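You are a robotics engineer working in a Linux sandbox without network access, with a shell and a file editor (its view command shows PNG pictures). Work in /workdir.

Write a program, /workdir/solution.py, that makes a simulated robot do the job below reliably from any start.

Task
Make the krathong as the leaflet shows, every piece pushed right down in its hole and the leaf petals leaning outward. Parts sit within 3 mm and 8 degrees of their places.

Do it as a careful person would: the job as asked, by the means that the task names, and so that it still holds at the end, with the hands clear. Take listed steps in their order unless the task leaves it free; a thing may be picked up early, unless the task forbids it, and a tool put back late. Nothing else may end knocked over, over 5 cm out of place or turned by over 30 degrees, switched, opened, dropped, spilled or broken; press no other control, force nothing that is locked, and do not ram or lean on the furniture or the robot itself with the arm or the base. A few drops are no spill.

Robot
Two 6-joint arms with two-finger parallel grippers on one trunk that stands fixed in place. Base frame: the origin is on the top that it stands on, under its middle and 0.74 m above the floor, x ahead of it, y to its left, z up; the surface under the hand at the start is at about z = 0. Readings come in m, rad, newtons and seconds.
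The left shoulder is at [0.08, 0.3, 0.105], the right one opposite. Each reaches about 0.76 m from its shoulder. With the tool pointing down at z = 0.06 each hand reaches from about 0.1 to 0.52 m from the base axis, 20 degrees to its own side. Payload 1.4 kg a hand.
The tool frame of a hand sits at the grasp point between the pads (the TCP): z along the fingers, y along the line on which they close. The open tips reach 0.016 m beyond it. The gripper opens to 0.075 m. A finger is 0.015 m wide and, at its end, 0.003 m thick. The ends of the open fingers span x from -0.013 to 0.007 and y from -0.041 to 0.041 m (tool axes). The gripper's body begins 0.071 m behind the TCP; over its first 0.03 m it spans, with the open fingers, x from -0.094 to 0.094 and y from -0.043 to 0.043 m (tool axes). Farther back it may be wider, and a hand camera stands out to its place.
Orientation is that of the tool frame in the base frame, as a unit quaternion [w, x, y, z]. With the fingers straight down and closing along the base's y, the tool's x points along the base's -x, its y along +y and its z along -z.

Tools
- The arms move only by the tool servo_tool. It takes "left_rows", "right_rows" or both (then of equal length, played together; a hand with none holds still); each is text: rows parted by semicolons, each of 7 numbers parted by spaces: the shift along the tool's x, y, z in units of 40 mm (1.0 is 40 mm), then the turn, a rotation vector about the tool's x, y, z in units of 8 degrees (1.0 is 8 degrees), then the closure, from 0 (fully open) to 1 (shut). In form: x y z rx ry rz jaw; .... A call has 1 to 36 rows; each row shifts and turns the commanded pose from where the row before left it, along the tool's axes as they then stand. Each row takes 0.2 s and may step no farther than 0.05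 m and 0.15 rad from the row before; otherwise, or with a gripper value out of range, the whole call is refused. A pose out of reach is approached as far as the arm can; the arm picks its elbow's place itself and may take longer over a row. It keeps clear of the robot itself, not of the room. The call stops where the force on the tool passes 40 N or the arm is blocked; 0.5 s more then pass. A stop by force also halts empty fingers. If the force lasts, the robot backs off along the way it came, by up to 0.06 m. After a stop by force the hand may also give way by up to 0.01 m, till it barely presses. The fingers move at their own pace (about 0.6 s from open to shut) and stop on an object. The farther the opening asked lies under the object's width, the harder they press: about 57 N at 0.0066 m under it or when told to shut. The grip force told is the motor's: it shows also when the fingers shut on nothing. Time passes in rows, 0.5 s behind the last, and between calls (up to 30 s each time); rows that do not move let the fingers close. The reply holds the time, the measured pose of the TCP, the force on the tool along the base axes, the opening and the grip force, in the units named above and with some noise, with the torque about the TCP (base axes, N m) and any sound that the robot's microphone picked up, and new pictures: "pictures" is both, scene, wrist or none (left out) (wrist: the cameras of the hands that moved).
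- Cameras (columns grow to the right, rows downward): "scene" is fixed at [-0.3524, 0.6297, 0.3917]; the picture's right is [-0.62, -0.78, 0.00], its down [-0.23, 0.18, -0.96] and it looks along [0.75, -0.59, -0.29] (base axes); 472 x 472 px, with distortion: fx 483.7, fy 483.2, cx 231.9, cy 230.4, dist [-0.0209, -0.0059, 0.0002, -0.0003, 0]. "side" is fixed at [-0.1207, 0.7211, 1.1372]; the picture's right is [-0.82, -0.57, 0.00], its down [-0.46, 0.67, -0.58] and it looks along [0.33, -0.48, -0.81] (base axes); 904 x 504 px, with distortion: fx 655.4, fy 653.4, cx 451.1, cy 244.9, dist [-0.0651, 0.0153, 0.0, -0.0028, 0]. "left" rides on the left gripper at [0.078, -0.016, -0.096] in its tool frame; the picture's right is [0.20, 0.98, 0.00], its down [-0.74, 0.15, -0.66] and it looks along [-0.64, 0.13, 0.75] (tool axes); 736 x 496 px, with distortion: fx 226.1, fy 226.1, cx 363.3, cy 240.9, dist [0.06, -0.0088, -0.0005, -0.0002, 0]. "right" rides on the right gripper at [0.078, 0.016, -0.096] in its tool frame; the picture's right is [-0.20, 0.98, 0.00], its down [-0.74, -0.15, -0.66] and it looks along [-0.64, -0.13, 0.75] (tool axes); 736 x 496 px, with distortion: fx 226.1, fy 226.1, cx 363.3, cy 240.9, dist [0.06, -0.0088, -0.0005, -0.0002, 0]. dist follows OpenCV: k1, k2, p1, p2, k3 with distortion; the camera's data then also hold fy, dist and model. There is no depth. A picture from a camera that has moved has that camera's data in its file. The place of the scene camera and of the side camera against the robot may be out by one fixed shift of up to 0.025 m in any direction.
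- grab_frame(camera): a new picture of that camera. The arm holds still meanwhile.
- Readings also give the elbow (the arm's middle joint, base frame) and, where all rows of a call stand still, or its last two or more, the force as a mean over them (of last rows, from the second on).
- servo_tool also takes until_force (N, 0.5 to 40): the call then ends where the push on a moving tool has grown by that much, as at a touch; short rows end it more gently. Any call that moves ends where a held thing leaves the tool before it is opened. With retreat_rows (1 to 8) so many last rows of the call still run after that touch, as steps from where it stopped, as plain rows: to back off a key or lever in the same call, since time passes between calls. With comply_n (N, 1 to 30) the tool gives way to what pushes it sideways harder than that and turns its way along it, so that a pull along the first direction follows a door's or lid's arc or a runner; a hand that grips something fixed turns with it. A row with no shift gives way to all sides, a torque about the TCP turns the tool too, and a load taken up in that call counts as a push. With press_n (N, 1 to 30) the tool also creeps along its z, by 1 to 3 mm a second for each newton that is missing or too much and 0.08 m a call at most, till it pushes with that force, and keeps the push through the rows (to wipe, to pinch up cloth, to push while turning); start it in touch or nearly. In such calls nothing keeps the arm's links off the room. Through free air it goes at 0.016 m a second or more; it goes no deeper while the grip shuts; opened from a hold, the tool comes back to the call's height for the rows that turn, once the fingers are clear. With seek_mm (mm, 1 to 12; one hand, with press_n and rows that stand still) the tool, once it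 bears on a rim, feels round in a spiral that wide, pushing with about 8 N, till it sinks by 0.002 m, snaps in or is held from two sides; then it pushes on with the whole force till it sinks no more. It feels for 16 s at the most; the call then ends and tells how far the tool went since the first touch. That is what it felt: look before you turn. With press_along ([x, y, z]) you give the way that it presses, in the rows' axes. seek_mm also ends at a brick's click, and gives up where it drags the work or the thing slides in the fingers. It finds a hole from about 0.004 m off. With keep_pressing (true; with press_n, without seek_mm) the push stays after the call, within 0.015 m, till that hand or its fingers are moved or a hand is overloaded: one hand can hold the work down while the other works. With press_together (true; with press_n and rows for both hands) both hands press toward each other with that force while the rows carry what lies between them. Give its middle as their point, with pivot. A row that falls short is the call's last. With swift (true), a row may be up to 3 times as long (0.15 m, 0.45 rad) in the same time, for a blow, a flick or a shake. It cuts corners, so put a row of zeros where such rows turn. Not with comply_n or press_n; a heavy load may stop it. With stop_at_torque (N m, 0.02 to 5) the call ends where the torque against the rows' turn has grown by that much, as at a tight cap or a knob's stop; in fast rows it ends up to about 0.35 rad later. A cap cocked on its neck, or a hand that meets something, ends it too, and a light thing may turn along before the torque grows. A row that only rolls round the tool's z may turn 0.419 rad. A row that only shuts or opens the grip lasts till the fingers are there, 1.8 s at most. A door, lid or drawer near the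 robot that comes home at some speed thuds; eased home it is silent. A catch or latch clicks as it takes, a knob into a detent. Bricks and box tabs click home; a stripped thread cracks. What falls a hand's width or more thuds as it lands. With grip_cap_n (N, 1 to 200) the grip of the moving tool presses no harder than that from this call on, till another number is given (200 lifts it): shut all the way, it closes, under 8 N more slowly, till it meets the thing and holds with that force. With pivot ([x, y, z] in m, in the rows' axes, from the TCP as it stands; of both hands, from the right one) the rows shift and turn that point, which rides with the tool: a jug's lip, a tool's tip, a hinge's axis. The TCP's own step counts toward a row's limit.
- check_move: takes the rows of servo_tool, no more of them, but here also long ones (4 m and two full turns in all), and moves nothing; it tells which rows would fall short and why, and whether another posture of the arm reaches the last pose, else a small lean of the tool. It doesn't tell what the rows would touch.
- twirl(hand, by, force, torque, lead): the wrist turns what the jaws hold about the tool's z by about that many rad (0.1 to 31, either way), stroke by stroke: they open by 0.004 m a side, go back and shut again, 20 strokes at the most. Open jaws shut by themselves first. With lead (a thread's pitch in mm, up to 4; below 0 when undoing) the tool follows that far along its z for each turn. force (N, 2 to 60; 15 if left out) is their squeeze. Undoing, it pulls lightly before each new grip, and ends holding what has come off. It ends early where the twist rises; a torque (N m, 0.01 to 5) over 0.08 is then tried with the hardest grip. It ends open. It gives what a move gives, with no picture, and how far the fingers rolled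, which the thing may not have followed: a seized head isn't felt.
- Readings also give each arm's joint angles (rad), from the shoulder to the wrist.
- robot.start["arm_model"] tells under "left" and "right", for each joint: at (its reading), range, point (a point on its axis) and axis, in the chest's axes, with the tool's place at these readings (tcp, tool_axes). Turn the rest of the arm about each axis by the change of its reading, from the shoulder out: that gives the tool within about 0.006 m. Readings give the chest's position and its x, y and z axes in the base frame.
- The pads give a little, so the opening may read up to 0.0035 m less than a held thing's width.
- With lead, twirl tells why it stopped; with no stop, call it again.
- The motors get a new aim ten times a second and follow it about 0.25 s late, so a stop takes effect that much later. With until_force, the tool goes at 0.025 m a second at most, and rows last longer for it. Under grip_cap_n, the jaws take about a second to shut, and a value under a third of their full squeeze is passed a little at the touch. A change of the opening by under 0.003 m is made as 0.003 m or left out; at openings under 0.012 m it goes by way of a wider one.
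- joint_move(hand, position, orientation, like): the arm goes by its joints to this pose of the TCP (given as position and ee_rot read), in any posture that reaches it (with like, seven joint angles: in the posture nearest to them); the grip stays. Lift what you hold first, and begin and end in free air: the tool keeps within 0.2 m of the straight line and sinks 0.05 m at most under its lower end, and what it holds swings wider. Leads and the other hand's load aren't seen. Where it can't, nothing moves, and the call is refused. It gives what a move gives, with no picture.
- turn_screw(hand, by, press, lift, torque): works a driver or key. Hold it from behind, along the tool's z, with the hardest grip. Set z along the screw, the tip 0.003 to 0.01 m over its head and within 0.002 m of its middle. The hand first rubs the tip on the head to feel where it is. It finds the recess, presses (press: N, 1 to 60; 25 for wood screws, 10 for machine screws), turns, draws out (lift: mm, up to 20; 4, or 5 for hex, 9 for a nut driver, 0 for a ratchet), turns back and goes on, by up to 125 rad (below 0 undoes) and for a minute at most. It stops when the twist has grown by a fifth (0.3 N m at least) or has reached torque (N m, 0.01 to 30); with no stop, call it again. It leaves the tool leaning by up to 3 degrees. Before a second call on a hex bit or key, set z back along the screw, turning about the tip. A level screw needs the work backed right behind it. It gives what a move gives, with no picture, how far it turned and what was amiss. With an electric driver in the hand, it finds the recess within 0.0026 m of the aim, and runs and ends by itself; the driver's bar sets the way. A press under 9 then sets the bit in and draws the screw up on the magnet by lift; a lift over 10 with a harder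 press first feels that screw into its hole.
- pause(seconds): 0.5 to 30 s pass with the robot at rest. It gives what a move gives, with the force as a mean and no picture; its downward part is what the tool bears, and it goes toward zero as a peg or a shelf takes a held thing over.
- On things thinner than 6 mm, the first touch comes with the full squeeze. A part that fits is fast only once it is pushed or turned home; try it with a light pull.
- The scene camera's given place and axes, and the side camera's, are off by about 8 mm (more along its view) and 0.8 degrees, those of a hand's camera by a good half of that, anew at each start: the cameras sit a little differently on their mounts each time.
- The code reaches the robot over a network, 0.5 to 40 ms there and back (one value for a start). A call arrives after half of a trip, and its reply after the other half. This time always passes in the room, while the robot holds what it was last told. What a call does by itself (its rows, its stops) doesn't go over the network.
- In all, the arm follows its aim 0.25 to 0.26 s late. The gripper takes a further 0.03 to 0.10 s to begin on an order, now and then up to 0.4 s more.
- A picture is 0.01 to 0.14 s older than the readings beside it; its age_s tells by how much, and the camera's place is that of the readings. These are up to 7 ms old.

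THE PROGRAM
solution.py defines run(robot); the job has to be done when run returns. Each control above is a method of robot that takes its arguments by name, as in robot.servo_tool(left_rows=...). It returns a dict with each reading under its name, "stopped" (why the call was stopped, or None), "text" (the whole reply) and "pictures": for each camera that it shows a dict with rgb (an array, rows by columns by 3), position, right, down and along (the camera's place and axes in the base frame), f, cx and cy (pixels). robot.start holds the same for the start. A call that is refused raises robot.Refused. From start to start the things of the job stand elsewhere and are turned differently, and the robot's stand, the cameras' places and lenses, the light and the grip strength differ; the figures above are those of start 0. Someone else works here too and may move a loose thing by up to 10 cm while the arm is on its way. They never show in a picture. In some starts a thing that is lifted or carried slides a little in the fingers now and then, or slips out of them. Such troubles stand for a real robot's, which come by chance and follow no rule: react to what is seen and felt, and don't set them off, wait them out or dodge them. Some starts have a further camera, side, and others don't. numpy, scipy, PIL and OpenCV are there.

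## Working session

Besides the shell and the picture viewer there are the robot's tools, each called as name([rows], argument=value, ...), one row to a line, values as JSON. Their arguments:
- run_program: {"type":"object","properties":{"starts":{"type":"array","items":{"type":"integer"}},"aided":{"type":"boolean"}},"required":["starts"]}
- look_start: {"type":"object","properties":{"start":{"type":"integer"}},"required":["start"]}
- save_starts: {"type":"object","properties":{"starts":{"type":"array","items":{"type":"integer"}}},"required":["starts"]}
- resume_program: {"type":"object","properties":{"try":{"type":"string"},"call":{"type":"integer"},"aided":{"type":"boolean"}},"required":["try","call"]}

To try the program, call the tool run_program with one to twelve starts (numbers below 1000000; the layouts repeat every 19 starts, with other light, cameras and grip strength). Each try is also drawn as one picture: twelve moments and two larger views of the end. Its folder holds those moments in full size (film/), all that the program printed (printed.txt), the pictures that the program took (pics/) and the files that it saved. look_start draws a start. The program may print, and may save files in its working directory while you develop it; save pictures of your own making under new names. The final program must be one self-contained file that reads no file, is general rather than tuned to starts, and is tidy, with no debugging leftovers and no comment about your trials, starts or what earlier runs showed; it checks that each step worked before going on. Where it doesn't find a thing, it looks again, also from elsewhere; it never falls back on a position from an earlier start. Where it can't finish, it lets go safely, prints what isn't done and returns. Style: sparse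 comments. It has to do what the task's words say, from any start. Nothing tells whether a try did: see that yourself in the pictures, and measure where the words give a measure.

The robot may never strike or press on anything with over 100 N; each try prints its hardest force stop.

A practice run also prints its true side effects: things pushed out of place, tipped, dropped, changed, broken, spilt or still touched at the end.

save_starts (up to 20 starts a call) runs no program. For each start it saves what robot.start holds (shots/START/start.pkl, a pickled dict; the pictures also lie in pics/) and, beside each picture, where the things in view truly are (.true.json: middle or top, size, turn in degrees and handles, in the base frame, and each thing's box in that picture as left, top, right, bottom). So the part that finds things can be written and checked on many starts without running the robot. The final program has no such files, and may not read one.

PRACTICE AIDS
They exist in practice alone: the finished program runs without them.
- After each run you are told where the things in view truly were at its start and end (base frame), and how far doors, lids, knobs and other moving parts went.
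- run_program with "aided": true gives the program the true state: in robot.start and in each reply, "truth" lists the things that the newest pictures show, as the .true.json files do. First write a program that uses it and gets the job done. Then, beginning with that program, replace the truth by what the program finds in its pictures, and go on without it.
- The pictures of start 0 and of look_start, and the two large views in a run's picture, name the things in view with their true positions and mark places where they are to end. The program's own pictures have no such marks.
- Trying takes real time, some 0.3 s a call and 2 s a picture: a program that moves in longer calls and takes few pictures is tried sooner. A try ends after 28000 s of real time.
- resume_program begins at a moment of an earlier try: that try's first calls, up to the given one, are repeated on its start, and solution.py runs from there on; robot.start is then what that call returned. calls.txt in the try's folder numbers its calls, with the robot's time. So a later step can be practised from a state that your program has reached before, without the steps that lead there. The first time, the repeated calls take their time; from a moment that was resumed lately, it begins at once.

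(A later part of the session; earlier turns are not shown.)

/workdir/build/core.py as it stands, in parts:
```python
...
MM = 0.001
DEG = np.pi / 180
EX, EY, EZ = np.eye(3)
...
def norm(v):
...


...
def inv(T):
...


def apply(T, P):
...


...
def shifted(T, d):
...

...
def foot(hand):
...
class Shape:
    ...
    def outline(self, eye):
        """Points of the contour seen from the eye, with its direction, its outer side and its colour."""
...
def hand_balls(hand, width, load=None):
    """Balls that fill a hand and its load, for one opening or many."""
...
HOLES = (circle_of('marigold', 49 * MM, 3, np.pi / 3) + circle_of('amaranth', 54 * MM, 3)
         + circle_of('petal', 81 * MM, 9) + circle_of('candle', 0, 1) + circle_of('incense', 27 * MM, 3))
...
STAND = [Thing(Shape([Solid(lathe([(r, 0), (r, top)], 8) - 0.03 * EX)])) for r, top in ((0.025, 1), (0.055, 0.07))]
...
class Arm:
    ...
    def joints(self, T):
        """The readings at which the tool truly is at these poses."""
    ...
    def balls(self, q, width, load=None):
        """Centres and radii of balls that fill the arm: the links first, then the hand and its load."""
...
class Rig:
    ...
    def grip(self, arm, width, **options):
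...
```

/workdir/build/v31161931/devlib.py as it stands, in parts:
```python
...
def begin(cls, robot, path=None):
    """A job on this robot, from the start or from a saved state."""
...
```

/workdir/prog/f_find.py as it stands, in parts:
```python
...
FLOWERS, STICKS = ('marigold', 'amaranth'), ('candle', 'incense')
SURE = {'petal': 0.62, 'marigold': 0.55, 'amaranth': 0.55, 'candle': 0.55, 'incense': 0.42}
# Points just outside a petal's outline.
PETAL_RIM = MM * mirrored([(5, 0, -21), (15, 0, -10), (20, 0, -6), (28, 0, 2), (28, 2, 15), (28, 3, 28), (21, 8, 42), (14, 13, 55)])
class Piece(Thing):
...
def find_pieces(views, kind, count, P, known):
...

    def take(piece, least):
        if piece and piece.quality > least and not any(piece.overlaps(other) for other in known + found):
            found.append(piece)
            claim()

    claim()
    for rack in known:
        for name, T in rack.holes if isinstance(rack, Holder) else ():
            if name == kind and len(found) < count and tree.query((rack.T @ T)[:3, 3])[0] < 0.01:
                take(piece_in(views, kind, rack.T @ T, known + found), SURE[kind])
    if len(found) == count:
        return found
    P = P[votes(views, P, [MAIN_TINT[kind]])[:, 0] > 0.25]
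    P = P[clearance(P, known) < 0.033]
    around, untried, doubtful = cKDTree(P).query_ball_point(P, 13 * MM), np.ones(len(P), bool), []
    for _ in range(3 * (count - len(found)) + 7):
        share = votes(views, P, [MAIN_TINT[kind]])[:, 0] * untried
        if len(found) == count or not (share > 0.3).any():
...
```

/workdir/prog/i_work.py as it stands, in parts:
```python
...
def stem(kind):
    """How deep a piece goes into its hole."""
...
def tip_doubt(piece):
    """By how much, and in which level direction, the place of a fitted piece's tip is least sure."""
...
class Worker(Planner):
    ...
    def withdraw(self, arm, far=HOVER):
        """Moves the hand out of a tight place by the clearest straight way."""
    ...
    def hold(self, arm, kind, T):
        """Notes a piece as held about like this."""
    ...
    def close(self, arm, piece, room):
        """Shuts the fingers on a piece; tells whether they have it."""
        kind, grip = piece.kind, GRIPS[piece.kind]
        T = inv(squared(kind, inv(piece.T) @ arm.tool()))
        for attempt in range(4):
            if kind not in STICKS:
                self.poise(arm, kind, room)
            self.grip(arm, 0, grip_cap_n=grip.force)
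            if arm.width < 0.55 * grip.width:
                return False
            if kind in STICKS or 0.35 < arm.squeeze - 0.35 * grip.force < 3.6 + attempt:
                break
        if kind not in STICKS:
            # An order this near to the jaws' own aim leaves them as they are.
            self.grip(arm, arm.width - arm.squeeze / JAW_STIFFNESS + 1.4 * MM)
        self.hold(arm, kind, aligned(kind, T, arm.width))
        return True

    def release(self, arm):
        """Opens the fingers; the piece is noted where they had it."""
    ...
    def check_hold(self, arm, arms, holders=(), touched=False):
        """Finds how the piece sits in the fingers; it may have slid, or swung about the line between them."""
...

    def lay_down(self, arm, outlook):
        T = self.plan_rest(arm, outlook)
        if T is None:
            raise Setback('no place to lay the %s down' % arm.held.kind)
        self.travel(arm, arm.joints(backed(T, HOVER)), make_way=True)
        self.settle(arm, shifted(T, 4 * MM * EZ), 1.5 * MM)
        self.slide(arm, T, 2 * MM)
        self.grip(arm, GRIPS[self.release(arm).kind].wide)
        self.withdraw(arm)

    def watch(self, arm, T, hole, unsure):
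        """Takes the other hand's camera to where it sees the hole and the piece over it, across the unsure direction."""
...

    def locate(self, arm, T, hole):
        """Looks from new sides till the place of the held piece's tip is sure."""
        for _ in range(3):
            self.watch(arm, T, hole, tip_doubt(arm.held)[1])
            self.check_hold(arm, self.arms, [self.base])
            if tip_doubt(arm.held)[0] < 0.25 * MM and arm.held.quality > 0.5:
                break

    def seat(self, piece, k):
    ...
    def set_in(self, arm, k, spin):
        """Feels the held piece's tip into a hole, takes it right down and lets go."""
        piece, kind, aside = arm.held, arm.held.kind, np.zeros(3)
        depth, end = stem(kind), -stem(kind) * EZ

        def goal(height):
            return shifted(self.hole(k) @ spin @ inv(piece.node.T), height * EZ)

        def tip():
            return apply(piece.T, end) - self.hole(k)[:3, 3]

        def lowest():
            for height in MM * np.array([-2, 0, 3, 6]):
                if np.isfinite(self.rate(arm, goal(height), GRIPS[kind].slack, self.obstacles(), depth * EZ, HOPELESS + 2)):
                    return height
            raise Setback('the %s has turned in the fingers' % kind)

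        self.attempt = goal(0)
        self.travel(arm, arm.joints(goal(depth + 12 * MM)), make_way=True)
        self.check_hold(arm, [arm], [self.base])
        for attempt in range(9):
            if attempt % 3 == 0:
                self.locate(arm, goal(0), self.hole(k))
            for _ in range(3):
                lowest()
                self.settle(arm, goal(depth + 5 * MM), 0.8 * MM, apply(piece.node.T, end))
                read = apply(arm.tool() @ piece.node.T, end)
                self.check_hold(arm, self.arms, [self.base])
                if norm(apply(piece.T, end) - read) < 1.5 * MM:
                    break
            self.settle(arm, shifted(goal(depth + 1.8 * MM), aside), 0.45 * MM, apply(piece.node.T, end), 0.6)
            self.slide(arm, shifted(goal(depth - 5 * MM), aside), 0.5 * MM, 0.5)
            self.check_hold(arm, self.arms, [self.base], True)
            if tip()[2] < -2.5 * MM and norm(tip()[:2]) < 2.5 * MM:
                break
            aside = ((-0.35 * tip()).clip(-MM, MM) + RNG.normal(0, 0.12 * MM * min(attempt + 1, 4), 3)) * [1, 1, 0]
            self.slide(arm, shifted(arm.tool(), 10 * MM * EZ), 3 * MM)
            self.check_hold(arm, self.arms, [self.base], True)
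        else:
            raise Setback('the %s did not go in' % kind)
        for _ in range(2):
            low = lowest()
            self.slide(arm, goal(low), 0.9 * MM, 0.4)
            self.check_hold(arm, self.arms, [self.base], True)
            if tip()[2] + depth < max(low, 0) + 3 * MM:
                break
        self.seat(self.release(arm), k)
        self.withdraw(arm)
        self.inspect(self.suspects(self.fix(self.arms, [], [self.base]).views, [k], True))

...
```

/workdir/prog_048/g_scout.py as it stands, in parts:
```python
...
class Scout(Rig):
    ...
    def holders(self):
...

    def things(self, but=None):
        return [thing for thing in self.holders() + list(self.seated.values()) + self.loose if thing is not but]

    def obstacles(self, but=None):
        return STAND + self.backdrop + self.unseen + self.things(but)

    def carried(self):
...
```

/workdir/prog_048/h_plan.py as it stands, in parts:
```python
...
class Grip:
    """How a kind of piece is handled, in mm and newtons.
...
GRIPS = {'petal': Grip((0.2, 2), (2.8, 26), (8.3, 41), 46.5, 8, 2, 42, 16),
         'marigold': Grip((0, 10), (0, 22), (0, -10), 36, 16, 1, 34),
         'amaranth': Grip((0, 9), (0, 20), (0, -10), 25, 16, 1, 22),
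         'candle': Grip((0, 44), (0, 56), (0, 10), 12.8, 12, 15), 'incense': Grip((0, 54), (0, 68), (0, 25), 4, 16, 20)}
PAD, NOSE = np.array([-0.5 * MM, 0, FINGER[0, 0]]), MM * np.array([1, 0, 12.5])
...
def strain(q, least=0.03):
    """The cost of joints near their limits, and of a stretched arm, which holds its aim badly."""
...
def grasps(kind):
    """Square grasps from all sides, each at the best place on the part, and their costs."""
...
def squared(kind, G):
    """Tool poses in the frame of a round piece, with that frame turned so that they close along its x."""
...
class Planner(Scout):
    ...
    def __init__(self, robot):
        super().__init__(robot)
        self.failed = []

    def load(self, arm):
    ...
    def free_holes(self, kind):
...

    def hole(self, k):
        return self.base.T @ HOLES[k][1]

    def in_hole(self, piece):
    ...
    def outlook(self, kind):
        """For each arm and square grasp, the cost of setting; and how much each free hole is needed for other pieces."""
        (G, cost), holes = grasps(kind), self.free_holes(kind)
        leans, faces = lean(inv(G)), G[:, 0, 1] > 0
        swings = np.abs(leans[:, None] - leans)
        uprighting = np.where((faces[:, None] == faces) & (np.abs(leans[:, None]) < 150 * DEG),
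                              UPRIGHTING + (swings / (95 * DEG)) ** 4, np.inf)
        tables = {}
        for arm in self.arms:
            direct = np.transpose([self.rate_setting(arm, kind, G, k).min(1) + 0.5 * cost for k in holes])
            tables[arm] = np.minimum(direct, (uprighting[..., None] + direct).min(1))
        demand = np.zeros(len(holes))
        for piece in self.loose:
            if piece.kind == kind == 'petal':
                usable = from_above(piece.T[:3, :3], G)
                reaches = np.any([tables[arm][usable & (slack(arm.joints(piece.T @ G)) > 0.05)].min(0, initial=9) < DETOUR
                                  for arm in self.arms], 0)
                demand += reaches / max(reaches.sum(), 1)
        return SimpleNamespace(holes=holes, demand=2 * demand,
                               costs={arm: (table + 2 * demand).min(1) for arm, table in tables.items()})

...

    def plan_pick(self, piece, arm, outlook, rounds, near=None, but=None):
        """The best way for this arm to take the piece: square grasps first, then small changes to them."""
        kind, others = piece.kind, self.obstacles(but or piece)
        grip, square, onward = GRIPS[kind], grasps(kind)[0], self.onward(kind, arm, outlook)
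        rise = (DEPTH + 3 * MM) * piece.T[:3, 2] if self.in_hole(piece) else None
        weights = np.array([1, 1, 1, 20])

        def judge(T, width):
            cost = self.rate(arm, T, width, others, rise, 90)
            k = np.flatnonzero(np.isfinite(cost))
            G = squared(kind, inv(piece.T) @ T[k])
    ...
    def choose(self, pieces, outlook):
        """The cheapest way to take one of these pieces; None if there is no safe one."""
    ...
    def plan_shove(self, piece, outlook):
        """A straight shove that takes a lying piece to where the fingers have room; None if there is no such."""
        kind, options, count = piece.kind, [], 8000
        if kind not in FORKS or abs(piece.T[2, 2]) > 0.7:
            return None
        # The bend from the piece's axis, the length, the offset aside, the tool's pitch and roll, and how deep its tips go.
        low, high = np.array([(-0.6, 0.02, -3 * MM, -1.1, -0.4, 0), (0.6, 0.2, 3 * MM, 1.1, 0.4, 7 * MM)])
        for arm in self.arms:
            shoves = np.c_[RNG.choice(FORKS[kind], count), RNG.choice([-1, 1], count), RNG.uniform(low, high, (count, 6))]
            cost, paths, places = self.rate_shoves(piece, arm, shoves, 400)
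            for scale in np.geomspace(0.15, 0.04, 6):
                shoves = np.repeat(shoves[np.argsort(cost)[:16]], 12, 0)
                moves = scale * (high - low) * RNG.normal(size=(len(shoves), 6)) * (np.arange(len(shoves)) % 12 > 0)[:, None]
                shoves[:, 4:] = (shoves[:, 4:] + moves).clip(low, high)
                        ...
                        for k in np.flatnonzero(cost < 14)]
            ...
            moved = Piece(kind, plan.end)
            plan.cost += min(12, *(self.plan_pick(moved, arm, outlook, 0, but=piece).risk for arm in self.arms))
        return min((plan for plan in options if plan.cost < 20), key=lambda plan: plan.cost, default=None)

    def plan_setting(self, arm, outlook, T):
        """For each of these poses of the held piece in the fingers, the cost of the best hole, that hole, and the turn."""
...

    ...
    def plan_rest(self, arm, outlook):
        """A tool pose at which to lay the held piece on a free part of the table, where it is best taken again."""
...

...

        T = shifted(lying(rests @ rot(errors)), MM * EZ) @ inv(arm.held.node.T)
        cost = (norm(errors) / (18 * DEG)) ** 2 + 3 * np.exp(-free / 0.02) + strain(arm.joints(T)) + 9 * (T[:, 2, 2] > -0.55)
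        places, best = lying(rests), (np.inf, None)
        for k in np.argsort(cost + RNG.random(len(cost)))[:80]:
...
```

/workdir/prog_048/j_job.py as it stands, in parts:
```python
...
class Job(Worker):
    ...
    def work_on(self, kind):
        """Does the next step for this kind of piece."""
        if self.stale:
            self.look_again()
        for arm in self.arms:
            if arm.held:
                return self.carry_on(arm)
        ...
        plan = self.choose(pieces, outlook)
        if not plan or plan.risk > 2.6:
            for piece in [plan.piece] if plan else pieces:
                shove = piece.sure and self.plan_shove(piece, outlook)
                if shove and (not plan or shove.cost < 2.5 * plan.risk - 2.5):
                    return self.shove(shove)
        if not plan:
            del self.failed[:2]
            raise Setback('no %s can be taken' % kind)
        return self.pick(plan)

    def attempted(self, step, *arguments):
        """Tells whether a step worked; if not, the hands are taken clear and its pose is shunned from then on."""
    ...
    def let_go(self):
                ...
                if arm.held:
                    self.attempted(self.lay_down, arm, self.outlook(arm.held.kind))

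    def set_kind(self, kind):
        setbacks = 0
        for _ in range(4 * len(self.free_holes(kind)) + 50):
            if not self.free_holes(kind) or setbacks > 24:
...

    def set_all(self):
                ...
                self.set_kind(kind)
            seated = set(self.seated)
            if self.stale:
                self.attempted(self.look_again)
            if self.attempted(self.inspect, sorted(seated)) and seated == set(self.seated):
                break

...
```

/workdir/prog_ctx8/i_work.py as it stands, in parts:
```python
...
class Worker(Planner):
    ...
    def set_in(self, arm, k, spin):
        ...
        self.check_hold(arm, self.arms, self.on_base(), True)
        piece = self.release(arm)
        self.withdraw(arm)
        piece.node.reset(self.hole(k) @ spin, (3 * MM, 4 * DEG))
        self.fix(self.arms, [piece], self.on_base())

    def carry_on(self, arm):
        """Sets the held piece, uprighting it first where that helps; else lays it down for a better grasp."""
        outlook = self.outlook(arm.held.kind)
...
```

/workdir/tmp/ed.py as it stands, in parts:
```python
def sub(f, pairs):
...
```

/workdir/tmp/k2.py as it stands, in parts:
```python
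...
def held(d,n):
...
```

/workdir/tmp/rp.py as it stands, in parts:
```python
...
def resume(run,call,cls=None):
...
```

View /workdir/tmp/m.png

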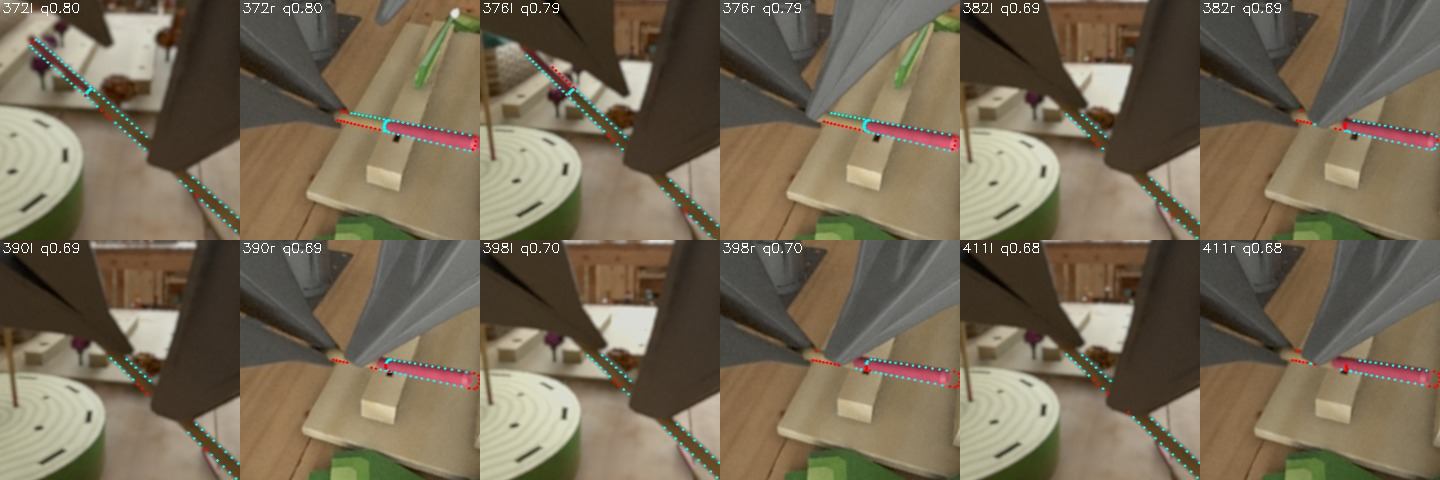

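```bash
cd /workdir/tmp && python - <<'E'
from ed import sub
sub('prog/g_scout.py',[('''    def things(self, but=None):
        return [thing for thing in self.holders() + list(self.seated.values()) + self.loose if thing is not but]

    def obstacles(self, but=None):
        return STAND + self.backdrop + self.unseen + self.things(but)
''','''    def things(self, *but):
        return [thing for thing in self.holders() + list(self.seated.values()) + self.loose if thing not in but]

    def obstacles(self, *but):
        return STAND + self.backdrop + self.unseen + self.things(*but)
''')])
sub('prog/f_find.py',[('''        for name, T in rack.holes if isinstance(rack, Holder) else ():
            if name == kind and len(found) < count and tree.query((rack.T @ T)[:3, 3])[0] < 0.01:
''','''        for name, T in rack.holes[::-1] if isinstance(rack, Holder) else ():
            fits = name == kind or (kind, name) == ('incense', SPARE) and rack.holes is not HOLES
            if fits and len(found) < count and tree.query((rack.T @ T)[:3, 3])[0] < 0.01:
'''),
('''# Points just outside a petal's outline.''','''# The rack's holes in which an incense stick may stand for a while.
SPARE = 'amaranth'
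# Points just outside a petal's outline.''')])
sub('prog/h_plan.py',[("Grip((0, 54), (0, 68), (0, 25), 4, 16, 20)","Grip((0, 54), (0, 68), (0, 0), 4, 16, 20)"),
("        self.failed = []\n","        self.failed, self.turn = [], None\n"),
('''    def hole(self, k):
        return self.base.T @ HOLES[k][1]
''','''    def holder_of(self, k):
        """Holes are numbered through: first those of the base, then those of the right rack."""
        return self.base if k < len(HOLES) else self.racks[1]

    def hole(self, k):
        return self.holder_of(k).T @ (HOLES + self.racks[1].holes)[k][1]

    def spare_holes(self):
        return [k for k, (name, _) in enumerate(self.racks[1].holes, len(HOLES))
                if name == SPARE and all(norm((piece.centre - self.hole(k)[:3, 3])[:2]) > 0.035 for piece in self.loose)]
'''),
('''        (G, cost), holes = grasps(kind), self.free_holes(kind)
''','''        (G, cost), holes = grasps(kind), self.free_holes(kind) if kind == self.turn else self.spare_holes()
'''),
('''        demand = np.zeros(len(holes))
        for piece in self.loose:
''','''        demand, spots = np.zeros(len(holes)), np.array([self.hole(k)[:3, 3] for k in holes])
        if kind != self.turn:
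            # A stick that is put aside should be out of the way, and in sight of the left hand.
            others = [piece.centre for piece in self.loose if piece.kind in FLOWERS] + [self.base.T[:3, 3]]
            demand += 2 * np.exp(-(cdist(spots, others) / 0.1) ** 2).max(1) + 10 * (norm(spots - foot('left')) - 0.6).clip(0)
        for piece in self.loose:
'''),
("def plan_pick(self, piece, arm, outlook, rounds, near=None, but=None):","def plan_pick(self, piece, arm, outlook, rounds, near=None, but=()):"),
("self.obstacles(but or piece)","self.obstacles(piece, *but)"),
("0, but=piece).risk","0, but=[piece]).risk"),
('''    def plan_setting(self, arm, outlook, T):''','''    def plan_clearing(self, piece, outlook):
        """How to take up an incense stick that bars the way to a piece; None if that would not help."""
        sticks = sorted((each for each in self.loose if each.kind == 'incense' and self.in_hole(each)),
                        key=lambda stick: norm(stick.centre - piece.centre))
        if (not sticks or not self.spare_holes() or norm((sticks[0].centre - piece.centre)[:2]) > 0.1
                or min(self.plan_pick(piece, arm, outlook, 4, but=sticks).risk for arm in self.arms) > 2.6):
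            return None
        return self.choose(sticks[:1], self.outlook('incense'))

    def plan_setting(self, arm, outlook, T):'''),
('''        cost = (norm(errors) / (18 * DEG)) ** 2 + 3 * np.exp(-free / 0.02) + strain(arm.joints(T)) + 9 * (T[:, 2, 2] > -0.55)
''','''        balls = hand_balls(arm.hand, GRIPS[kind].wide)
        lift = (2 * MM + balls[:, 3] - T[:, 2, :3] @ balls[:, :3].T - T[:, 2, 3:]).max(1).clip(0)
        T = shifted(T, lift[:, None] * EZ)
        cost = ((norm(errors) / (18 * DEG)) ** 2 + 3 * np.exp(-free / 0.02) + strain(arm.joints(T))
                + 9 * (T[:, 2, 2] > -0.55) + lift / (3 * MM))
''')])
sub('prog/i_work.py',[('''            if kind in STICKS or 0.35 < arm.squeeze - 0.35 * grip.force < 3.6 + attempt:
''','''            squeeze, pressed = arm.squeeze - 0.35 * grip.force, arm.width < grip.firm + 1.2 * MM
            if kind in STICKS or (squeeze > 0.35 or pressed and kind in FLOWERS) and squeeze < 3.6 + attempt:
'''),
('''    def locate(self, arm, T, hole):''','''    def locate(self, arm, T, k):'''),
('''            self.watch(arm, T, hole, tip_doubt(arm.held)[1])
            self.check_hold(arm, self.arms, [self.base])
''','''            self.watch(arm, T, self.hole(k), tip_doubt(arm.held)[1])
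            self.check_hold(arm, self.arms, [self.holder_of(k)])
'''),
("self.locate(arm, goal(0), self.hole(k))","self.locate(arm, goal(0), k)"),
("        depth, end = stem(kind), -stem(kind) * EZ\n","        depth, end, holders = stem(kind), -stem(kind) * EZ, [self.holder_of(k)]\n"),
("        self.check_hold(arm, [arm], [self.base])\n","        self.check_hold(arm, [arm], holders)\n"),
("                self.check_hold(arm, self.arms, [self.base])\n                if norm(apply","                self.check_hold(arm, self.arms, holders)\n                if norm(apply"),
("0.5 * MM, 0.5)\n            self.check_hold(arm, self.arms, [self.base], True)","0.5 * MM, 0.5)\n            self.check_hold(arm, self.arms, holders, True)"),
("10 * MM * EZ), 3 * MM)\n            self.check_hold(arm, self.arms, [self.base], True)","10 * MM * EZ), 3 * MM)\n            self.check_hold(arm, self.arms, holders, True)"),
("0.9 * MM, 0.4)\n            self.check_hold(arm, self.arms, [self.base], True)","0.9 * MM, 0.4)\n            self.check_hold(arm, self.arms, holders, True)"),
('''        self.seat(self.release(arm), k)
        self.withdraw(arm)
''','''        piece = self.release(arm)
        if k >= len(HOLES):
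            piece.upright = True
            return self.withdraw(arm)
        self.seat(piece, k)
        self.withdraw(arm)
'''),
('''    def lay_down(self, arm, outlook):''','''    def lay_down(self, arm, outlook):''')])
sub('prog/j_job.py',[('''        if not plan or plan.risk > 2.6:
            for piece in [plan.piece] if plan else pieces:
                shove = piece.sure and self.plan_shove(piece, outlook)
                if shove and (not plan or shove.cost < 2.5 * plan.risk - 2.5):
                    return self.shove(shove)
        if not plan:
            del self.failed[:2]
''','''        risk = plan.risk if plan else np.inf
        for piece in [plan.piece] * (risk > 2.6) if plan else [piece for piece in pieces if piece.sure]:
            shove = self.plan_shove(piece, outlook)
            if shove and shove.cost < 2.5 * risk - 2.5:
                return self.shove(shove)
            clearing = risk > 4 and kind not in STICKS and self.plan_clearing(piece, outlook)
            if clearing:
                return self.pick(clearing)
        if not plan:
            del self.failed[:2]
            for piece in pieces:
                piece.quality = 0
'''),
('''                    self.attempted(self.lay_down, arm, self.outlook(arm.held.kind))
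''','''                    self.attempted(lambda: self.lay_down(arm, self.outlook(arm.held.kind)))
            if arm.held:
                self.attempted(self.release, arm)
'''),
('''        setbacks = 0
        for _ in range(4''','''        self.turn, setbacks = kind, 0
        for _ in range(4'''),
('''            seated = set(self.seated)
            if self.stale:
                self.attempted(self.look_again)
            if self.attempted(self.inspect, sorted(seated)) and seated == set(self.seated):
''','''            if self.stale:
                self.attempted(self.look_again)
            if self.attempted(self.inspect, sorted(self.seated)) and len(self.seated) == len(HOLES):
''')])
E
cd .. && ./mk.sh && cd tmp && cat > s10.py <<'E'
from rp import *
import time
class J(Job):
    def shove(S,plan): print('  -> shove',plan.arm.hand,'cost %.1f'%plan.cost,plan.end[:2,3])
    def pick(S,plan): print('  -> pick',plan.piece.kind,plan.piece.centre,plan.arm.hand,'risk %.1f cost %.1f'%(plan.risk,plan.cost),plan.outlook.holes,plan.outlook.demand);S.plan=plan
    def clear_doubts(S,kind): pass
S=resume('048_start38',533,J);t=time.process_time();S.turn='amaranth'
S.work_on('amaranth');print('cpu %.1f'%(time.process_time()-t))
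p=S.plan;arm=p.arm;S.loose.remove(p.piece);arm.width=.004;S.hold(arm,'incense',inv(squared('incense',p.G)))
s=S.plan_setting(arm,S.outlook('incense'),arm.held.node.T[None])[0];print(s.cost,s.hole,S.hole(s.hole)[:3,3])
print('rest',S.plan_rest(arm,S.outlook('incense'))[:3,3])
arm.held=None;S.loose.append(Piece('incense',S.hole(s.hole)));S.work_on('amaranth')
for run,call in (('049_start32',541),('049_start32',1420),('046_start30',1746)):
    d=pickle.load(open('/workdir/runs/%s/states/%04d.pkl'%(run,call),'rb'))
    class R: start=dict(d['start'],time_s=9);Refused=Exception
    S=begin(Job,R,'/workdir/runs/%s/states/%04d.pkl'%(run,call));arm=[a for a in S.arms if a.held][0];S.turn=arm.held.kind
    T=S.plan_rest(arm,S.outlook(arm.held.kind));print(run,call,None if T is None else (T[:3,3],T[:3,2],apply(T@arm.held.node.T,arm.held.shape.points)[:,2].min()*1e3))
E
python s10.py
```

```text
Traceback (most recent call last):
  File "/workdir/tmp/s10.py", line 8, in <module>
    S.work_on('amaranth');print('cpu %.1f'%(time.process_time()-t))
    ~~~~~~~~~^^^^^^^^^^^^
  File "/workdir/build/core.py", line 2631, in work_on
    for piece in [plan.piece] * (risk > 2.6) if plan else [piece for piece in pieces if piece.sure]:
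                 ~~~~~~~~~~~~~^~~~~~~~~~~~~~
TypeError: can't multiply sequence by non-int of type 'numpy.bool'
```

```bash
cd /workdir; wc -l prog/*.py; cat prog/j_job.py
```

```text
   179 prog/a_kin.py
   351 prog/b_fit.py
   140 prog/c_model.py
   371 prog/d_rig.py
   172 prog/e_see.py
   243 prog/f_find.py
   241 prog/g_scout.py
   479 prog/h_plan.py
   398 prog/i_work.py
   128 prog/j_job.py
  2702 total


# ---------------------------------------------------------------- the job

class Job(Worker):
    """Works through the leaflet, and looks again whenever the map is in doubt."""

    def count_seated(self):
        for piece in list(self.loose):
            for k in self.free_holes(piece.kind):
                if piece.quality > SURE[piece.kind] - 0.1 and in_place(piece.kind, inv(self.hole(k)) @ piece.T):
                    self.seat(piece, k)

    def look_again(self):
        """Maps the table anew."""
        self.park()
        self.unseen = [block((0.14, -0.8, 0), (0.7, 0.7, 0.15))] * self.stale
        try:
            views = [view for arm in self.arms for view in self.sweep(arm, 7)]
            matches = self.align(views)
            if self.gone(matches, self.base):
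                above = []
                for arm in self.arms:
                    above += self.survey(arm, apply(self.base.T, ring(0.1)), 2, (0.26, 0.34), above)
                self.trace_base(above)
                views += above
            if any(self.gone(matches, rack) for rack in self.racks):
                self.racks = [locate_rack([view for view in views if view.arm is arm], arm.hand) or rack
                              for arm, rack in zip(self.arms, self.racks)]
        finally:
            self.unseen = []
        self.stale = False
        self.search(views)

    def clear_doubts(self, kind):
        for piece in [piece for piece in self.loose if not piece.sure and piece.kind == kind]:
            for radius in (0.06, 0.13):
                if self.missing(kind):
                    self.look_closer(piece.centre, radius)
        if self.missing(kind) and not any(piece.kind == kind and piece.sure for piece in self.loose):
            self.look_again()
        self.count_seated()

    def work_on(self, kind):
        """Does the next step for this kind of piece."""
        if self.stale:
            self.look_again()
        for arm in self.arms:
            if arm.held:
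                return self.carry_on(arm)
        self.clear_doubts(kind)
        if not self.free_holes(kind):
            return None
        pieces, outlook = [piece for piece in self.loose if piece.kind == kind], self.outlook(kind)
        plan = self.choose(pieces, outlook)
        risk = plan.risk if plan else np.inf
        for piece in [plan.piece] * (risk > 2.6) if plan else [piece for piece in pieces if piece.sure]:
            shove = self.plan_shove(piece, outlook)
            if shove and shove.cost < 2.5 * risk - 2.5:
                return self.shove(shove)
            clearing = risk > 4 and kind not in STICKS and self.plan_clearing(piece, outlook)
            if clearing:
                return self.pick(clearing)
        if not plan:
            del self.failed[:2]
            for piece in pieces:
                piece.quality = 0
            raise Setback('no %s can be taken' % kind)
        return self.pick(plan)

    def attempted(self, step, *arguments):
        """Tells whether a step worked; if not, the hands are taken clear and its pose is shunned from then on."""
        self.attempt, troubles = None, (Setback, self.robot.Refused, ValueError, IndexError)
        try:
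            step(*arguments)
            return True
        except troubles as why:
            print('Setback:', why)
        self.failed = self.failed[-7:] + [self.attempt] * (self.attempt is not None)
        for arm in self.arms:
            if self.room(arm, arm.q[None], arm.width, self.obstacles(), self.load(arm))[0] < 6 * MM:
                with contextlib.suppress(*troubles):
                    self.withdraw(arm, 30 * MM)
            if arm.held:
                with contextlib.suppress(*troubles):
                    self.check_hold(arm, [arm])
        return False

    def let_go(self):
        for arm in self.arms:
            for _ in range(3):
                if arm.held:
                    self.attempted(lambda: self.lay_down(arm, self.outlook(arm.held.kind)))
            if arm.held:
                self.attempted(self.release, arm)

    def set_kind(self, kind):
        self.turn, setbacks = kind, 0
        for _ in range(4 * len(self.free_holes(kind)) + 50):
            if not self.free_holes(kind) or setbacks > 24:
                break
            done = len(self.seated)
            setbacks += not self.attempted(self.work_on, kind)
            setbacks *= len(self.seated) <= done
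        self.let_go()

    def set_all(self):
        for _ in range(3):
            for kind in COUNTS:
                self.set_kind(kind)
            if self.stale:
                self.attempted(self.look_again)
            if self.attempted(self.inspect, sorted(self.seated)) and len(self.seated) == len(HOLES):
                break

    def make(self):
        if any(self.attempted(self.look_around) for _ in range(3)):
            self.set_all()
        any(self.attempted(self.park) for _ in range(3))
        for kind in COUNTS:
            if self.free_holes(kind):
                print('Not done: %d of %d %s holes are not filled' % (len(self.free_holes(kind)), COUNTS[kind], kind))
        if len(self.seated) == len(HOLES):
            print('The krathong is made.')


def run(robot):
    Job(robot).make()
```

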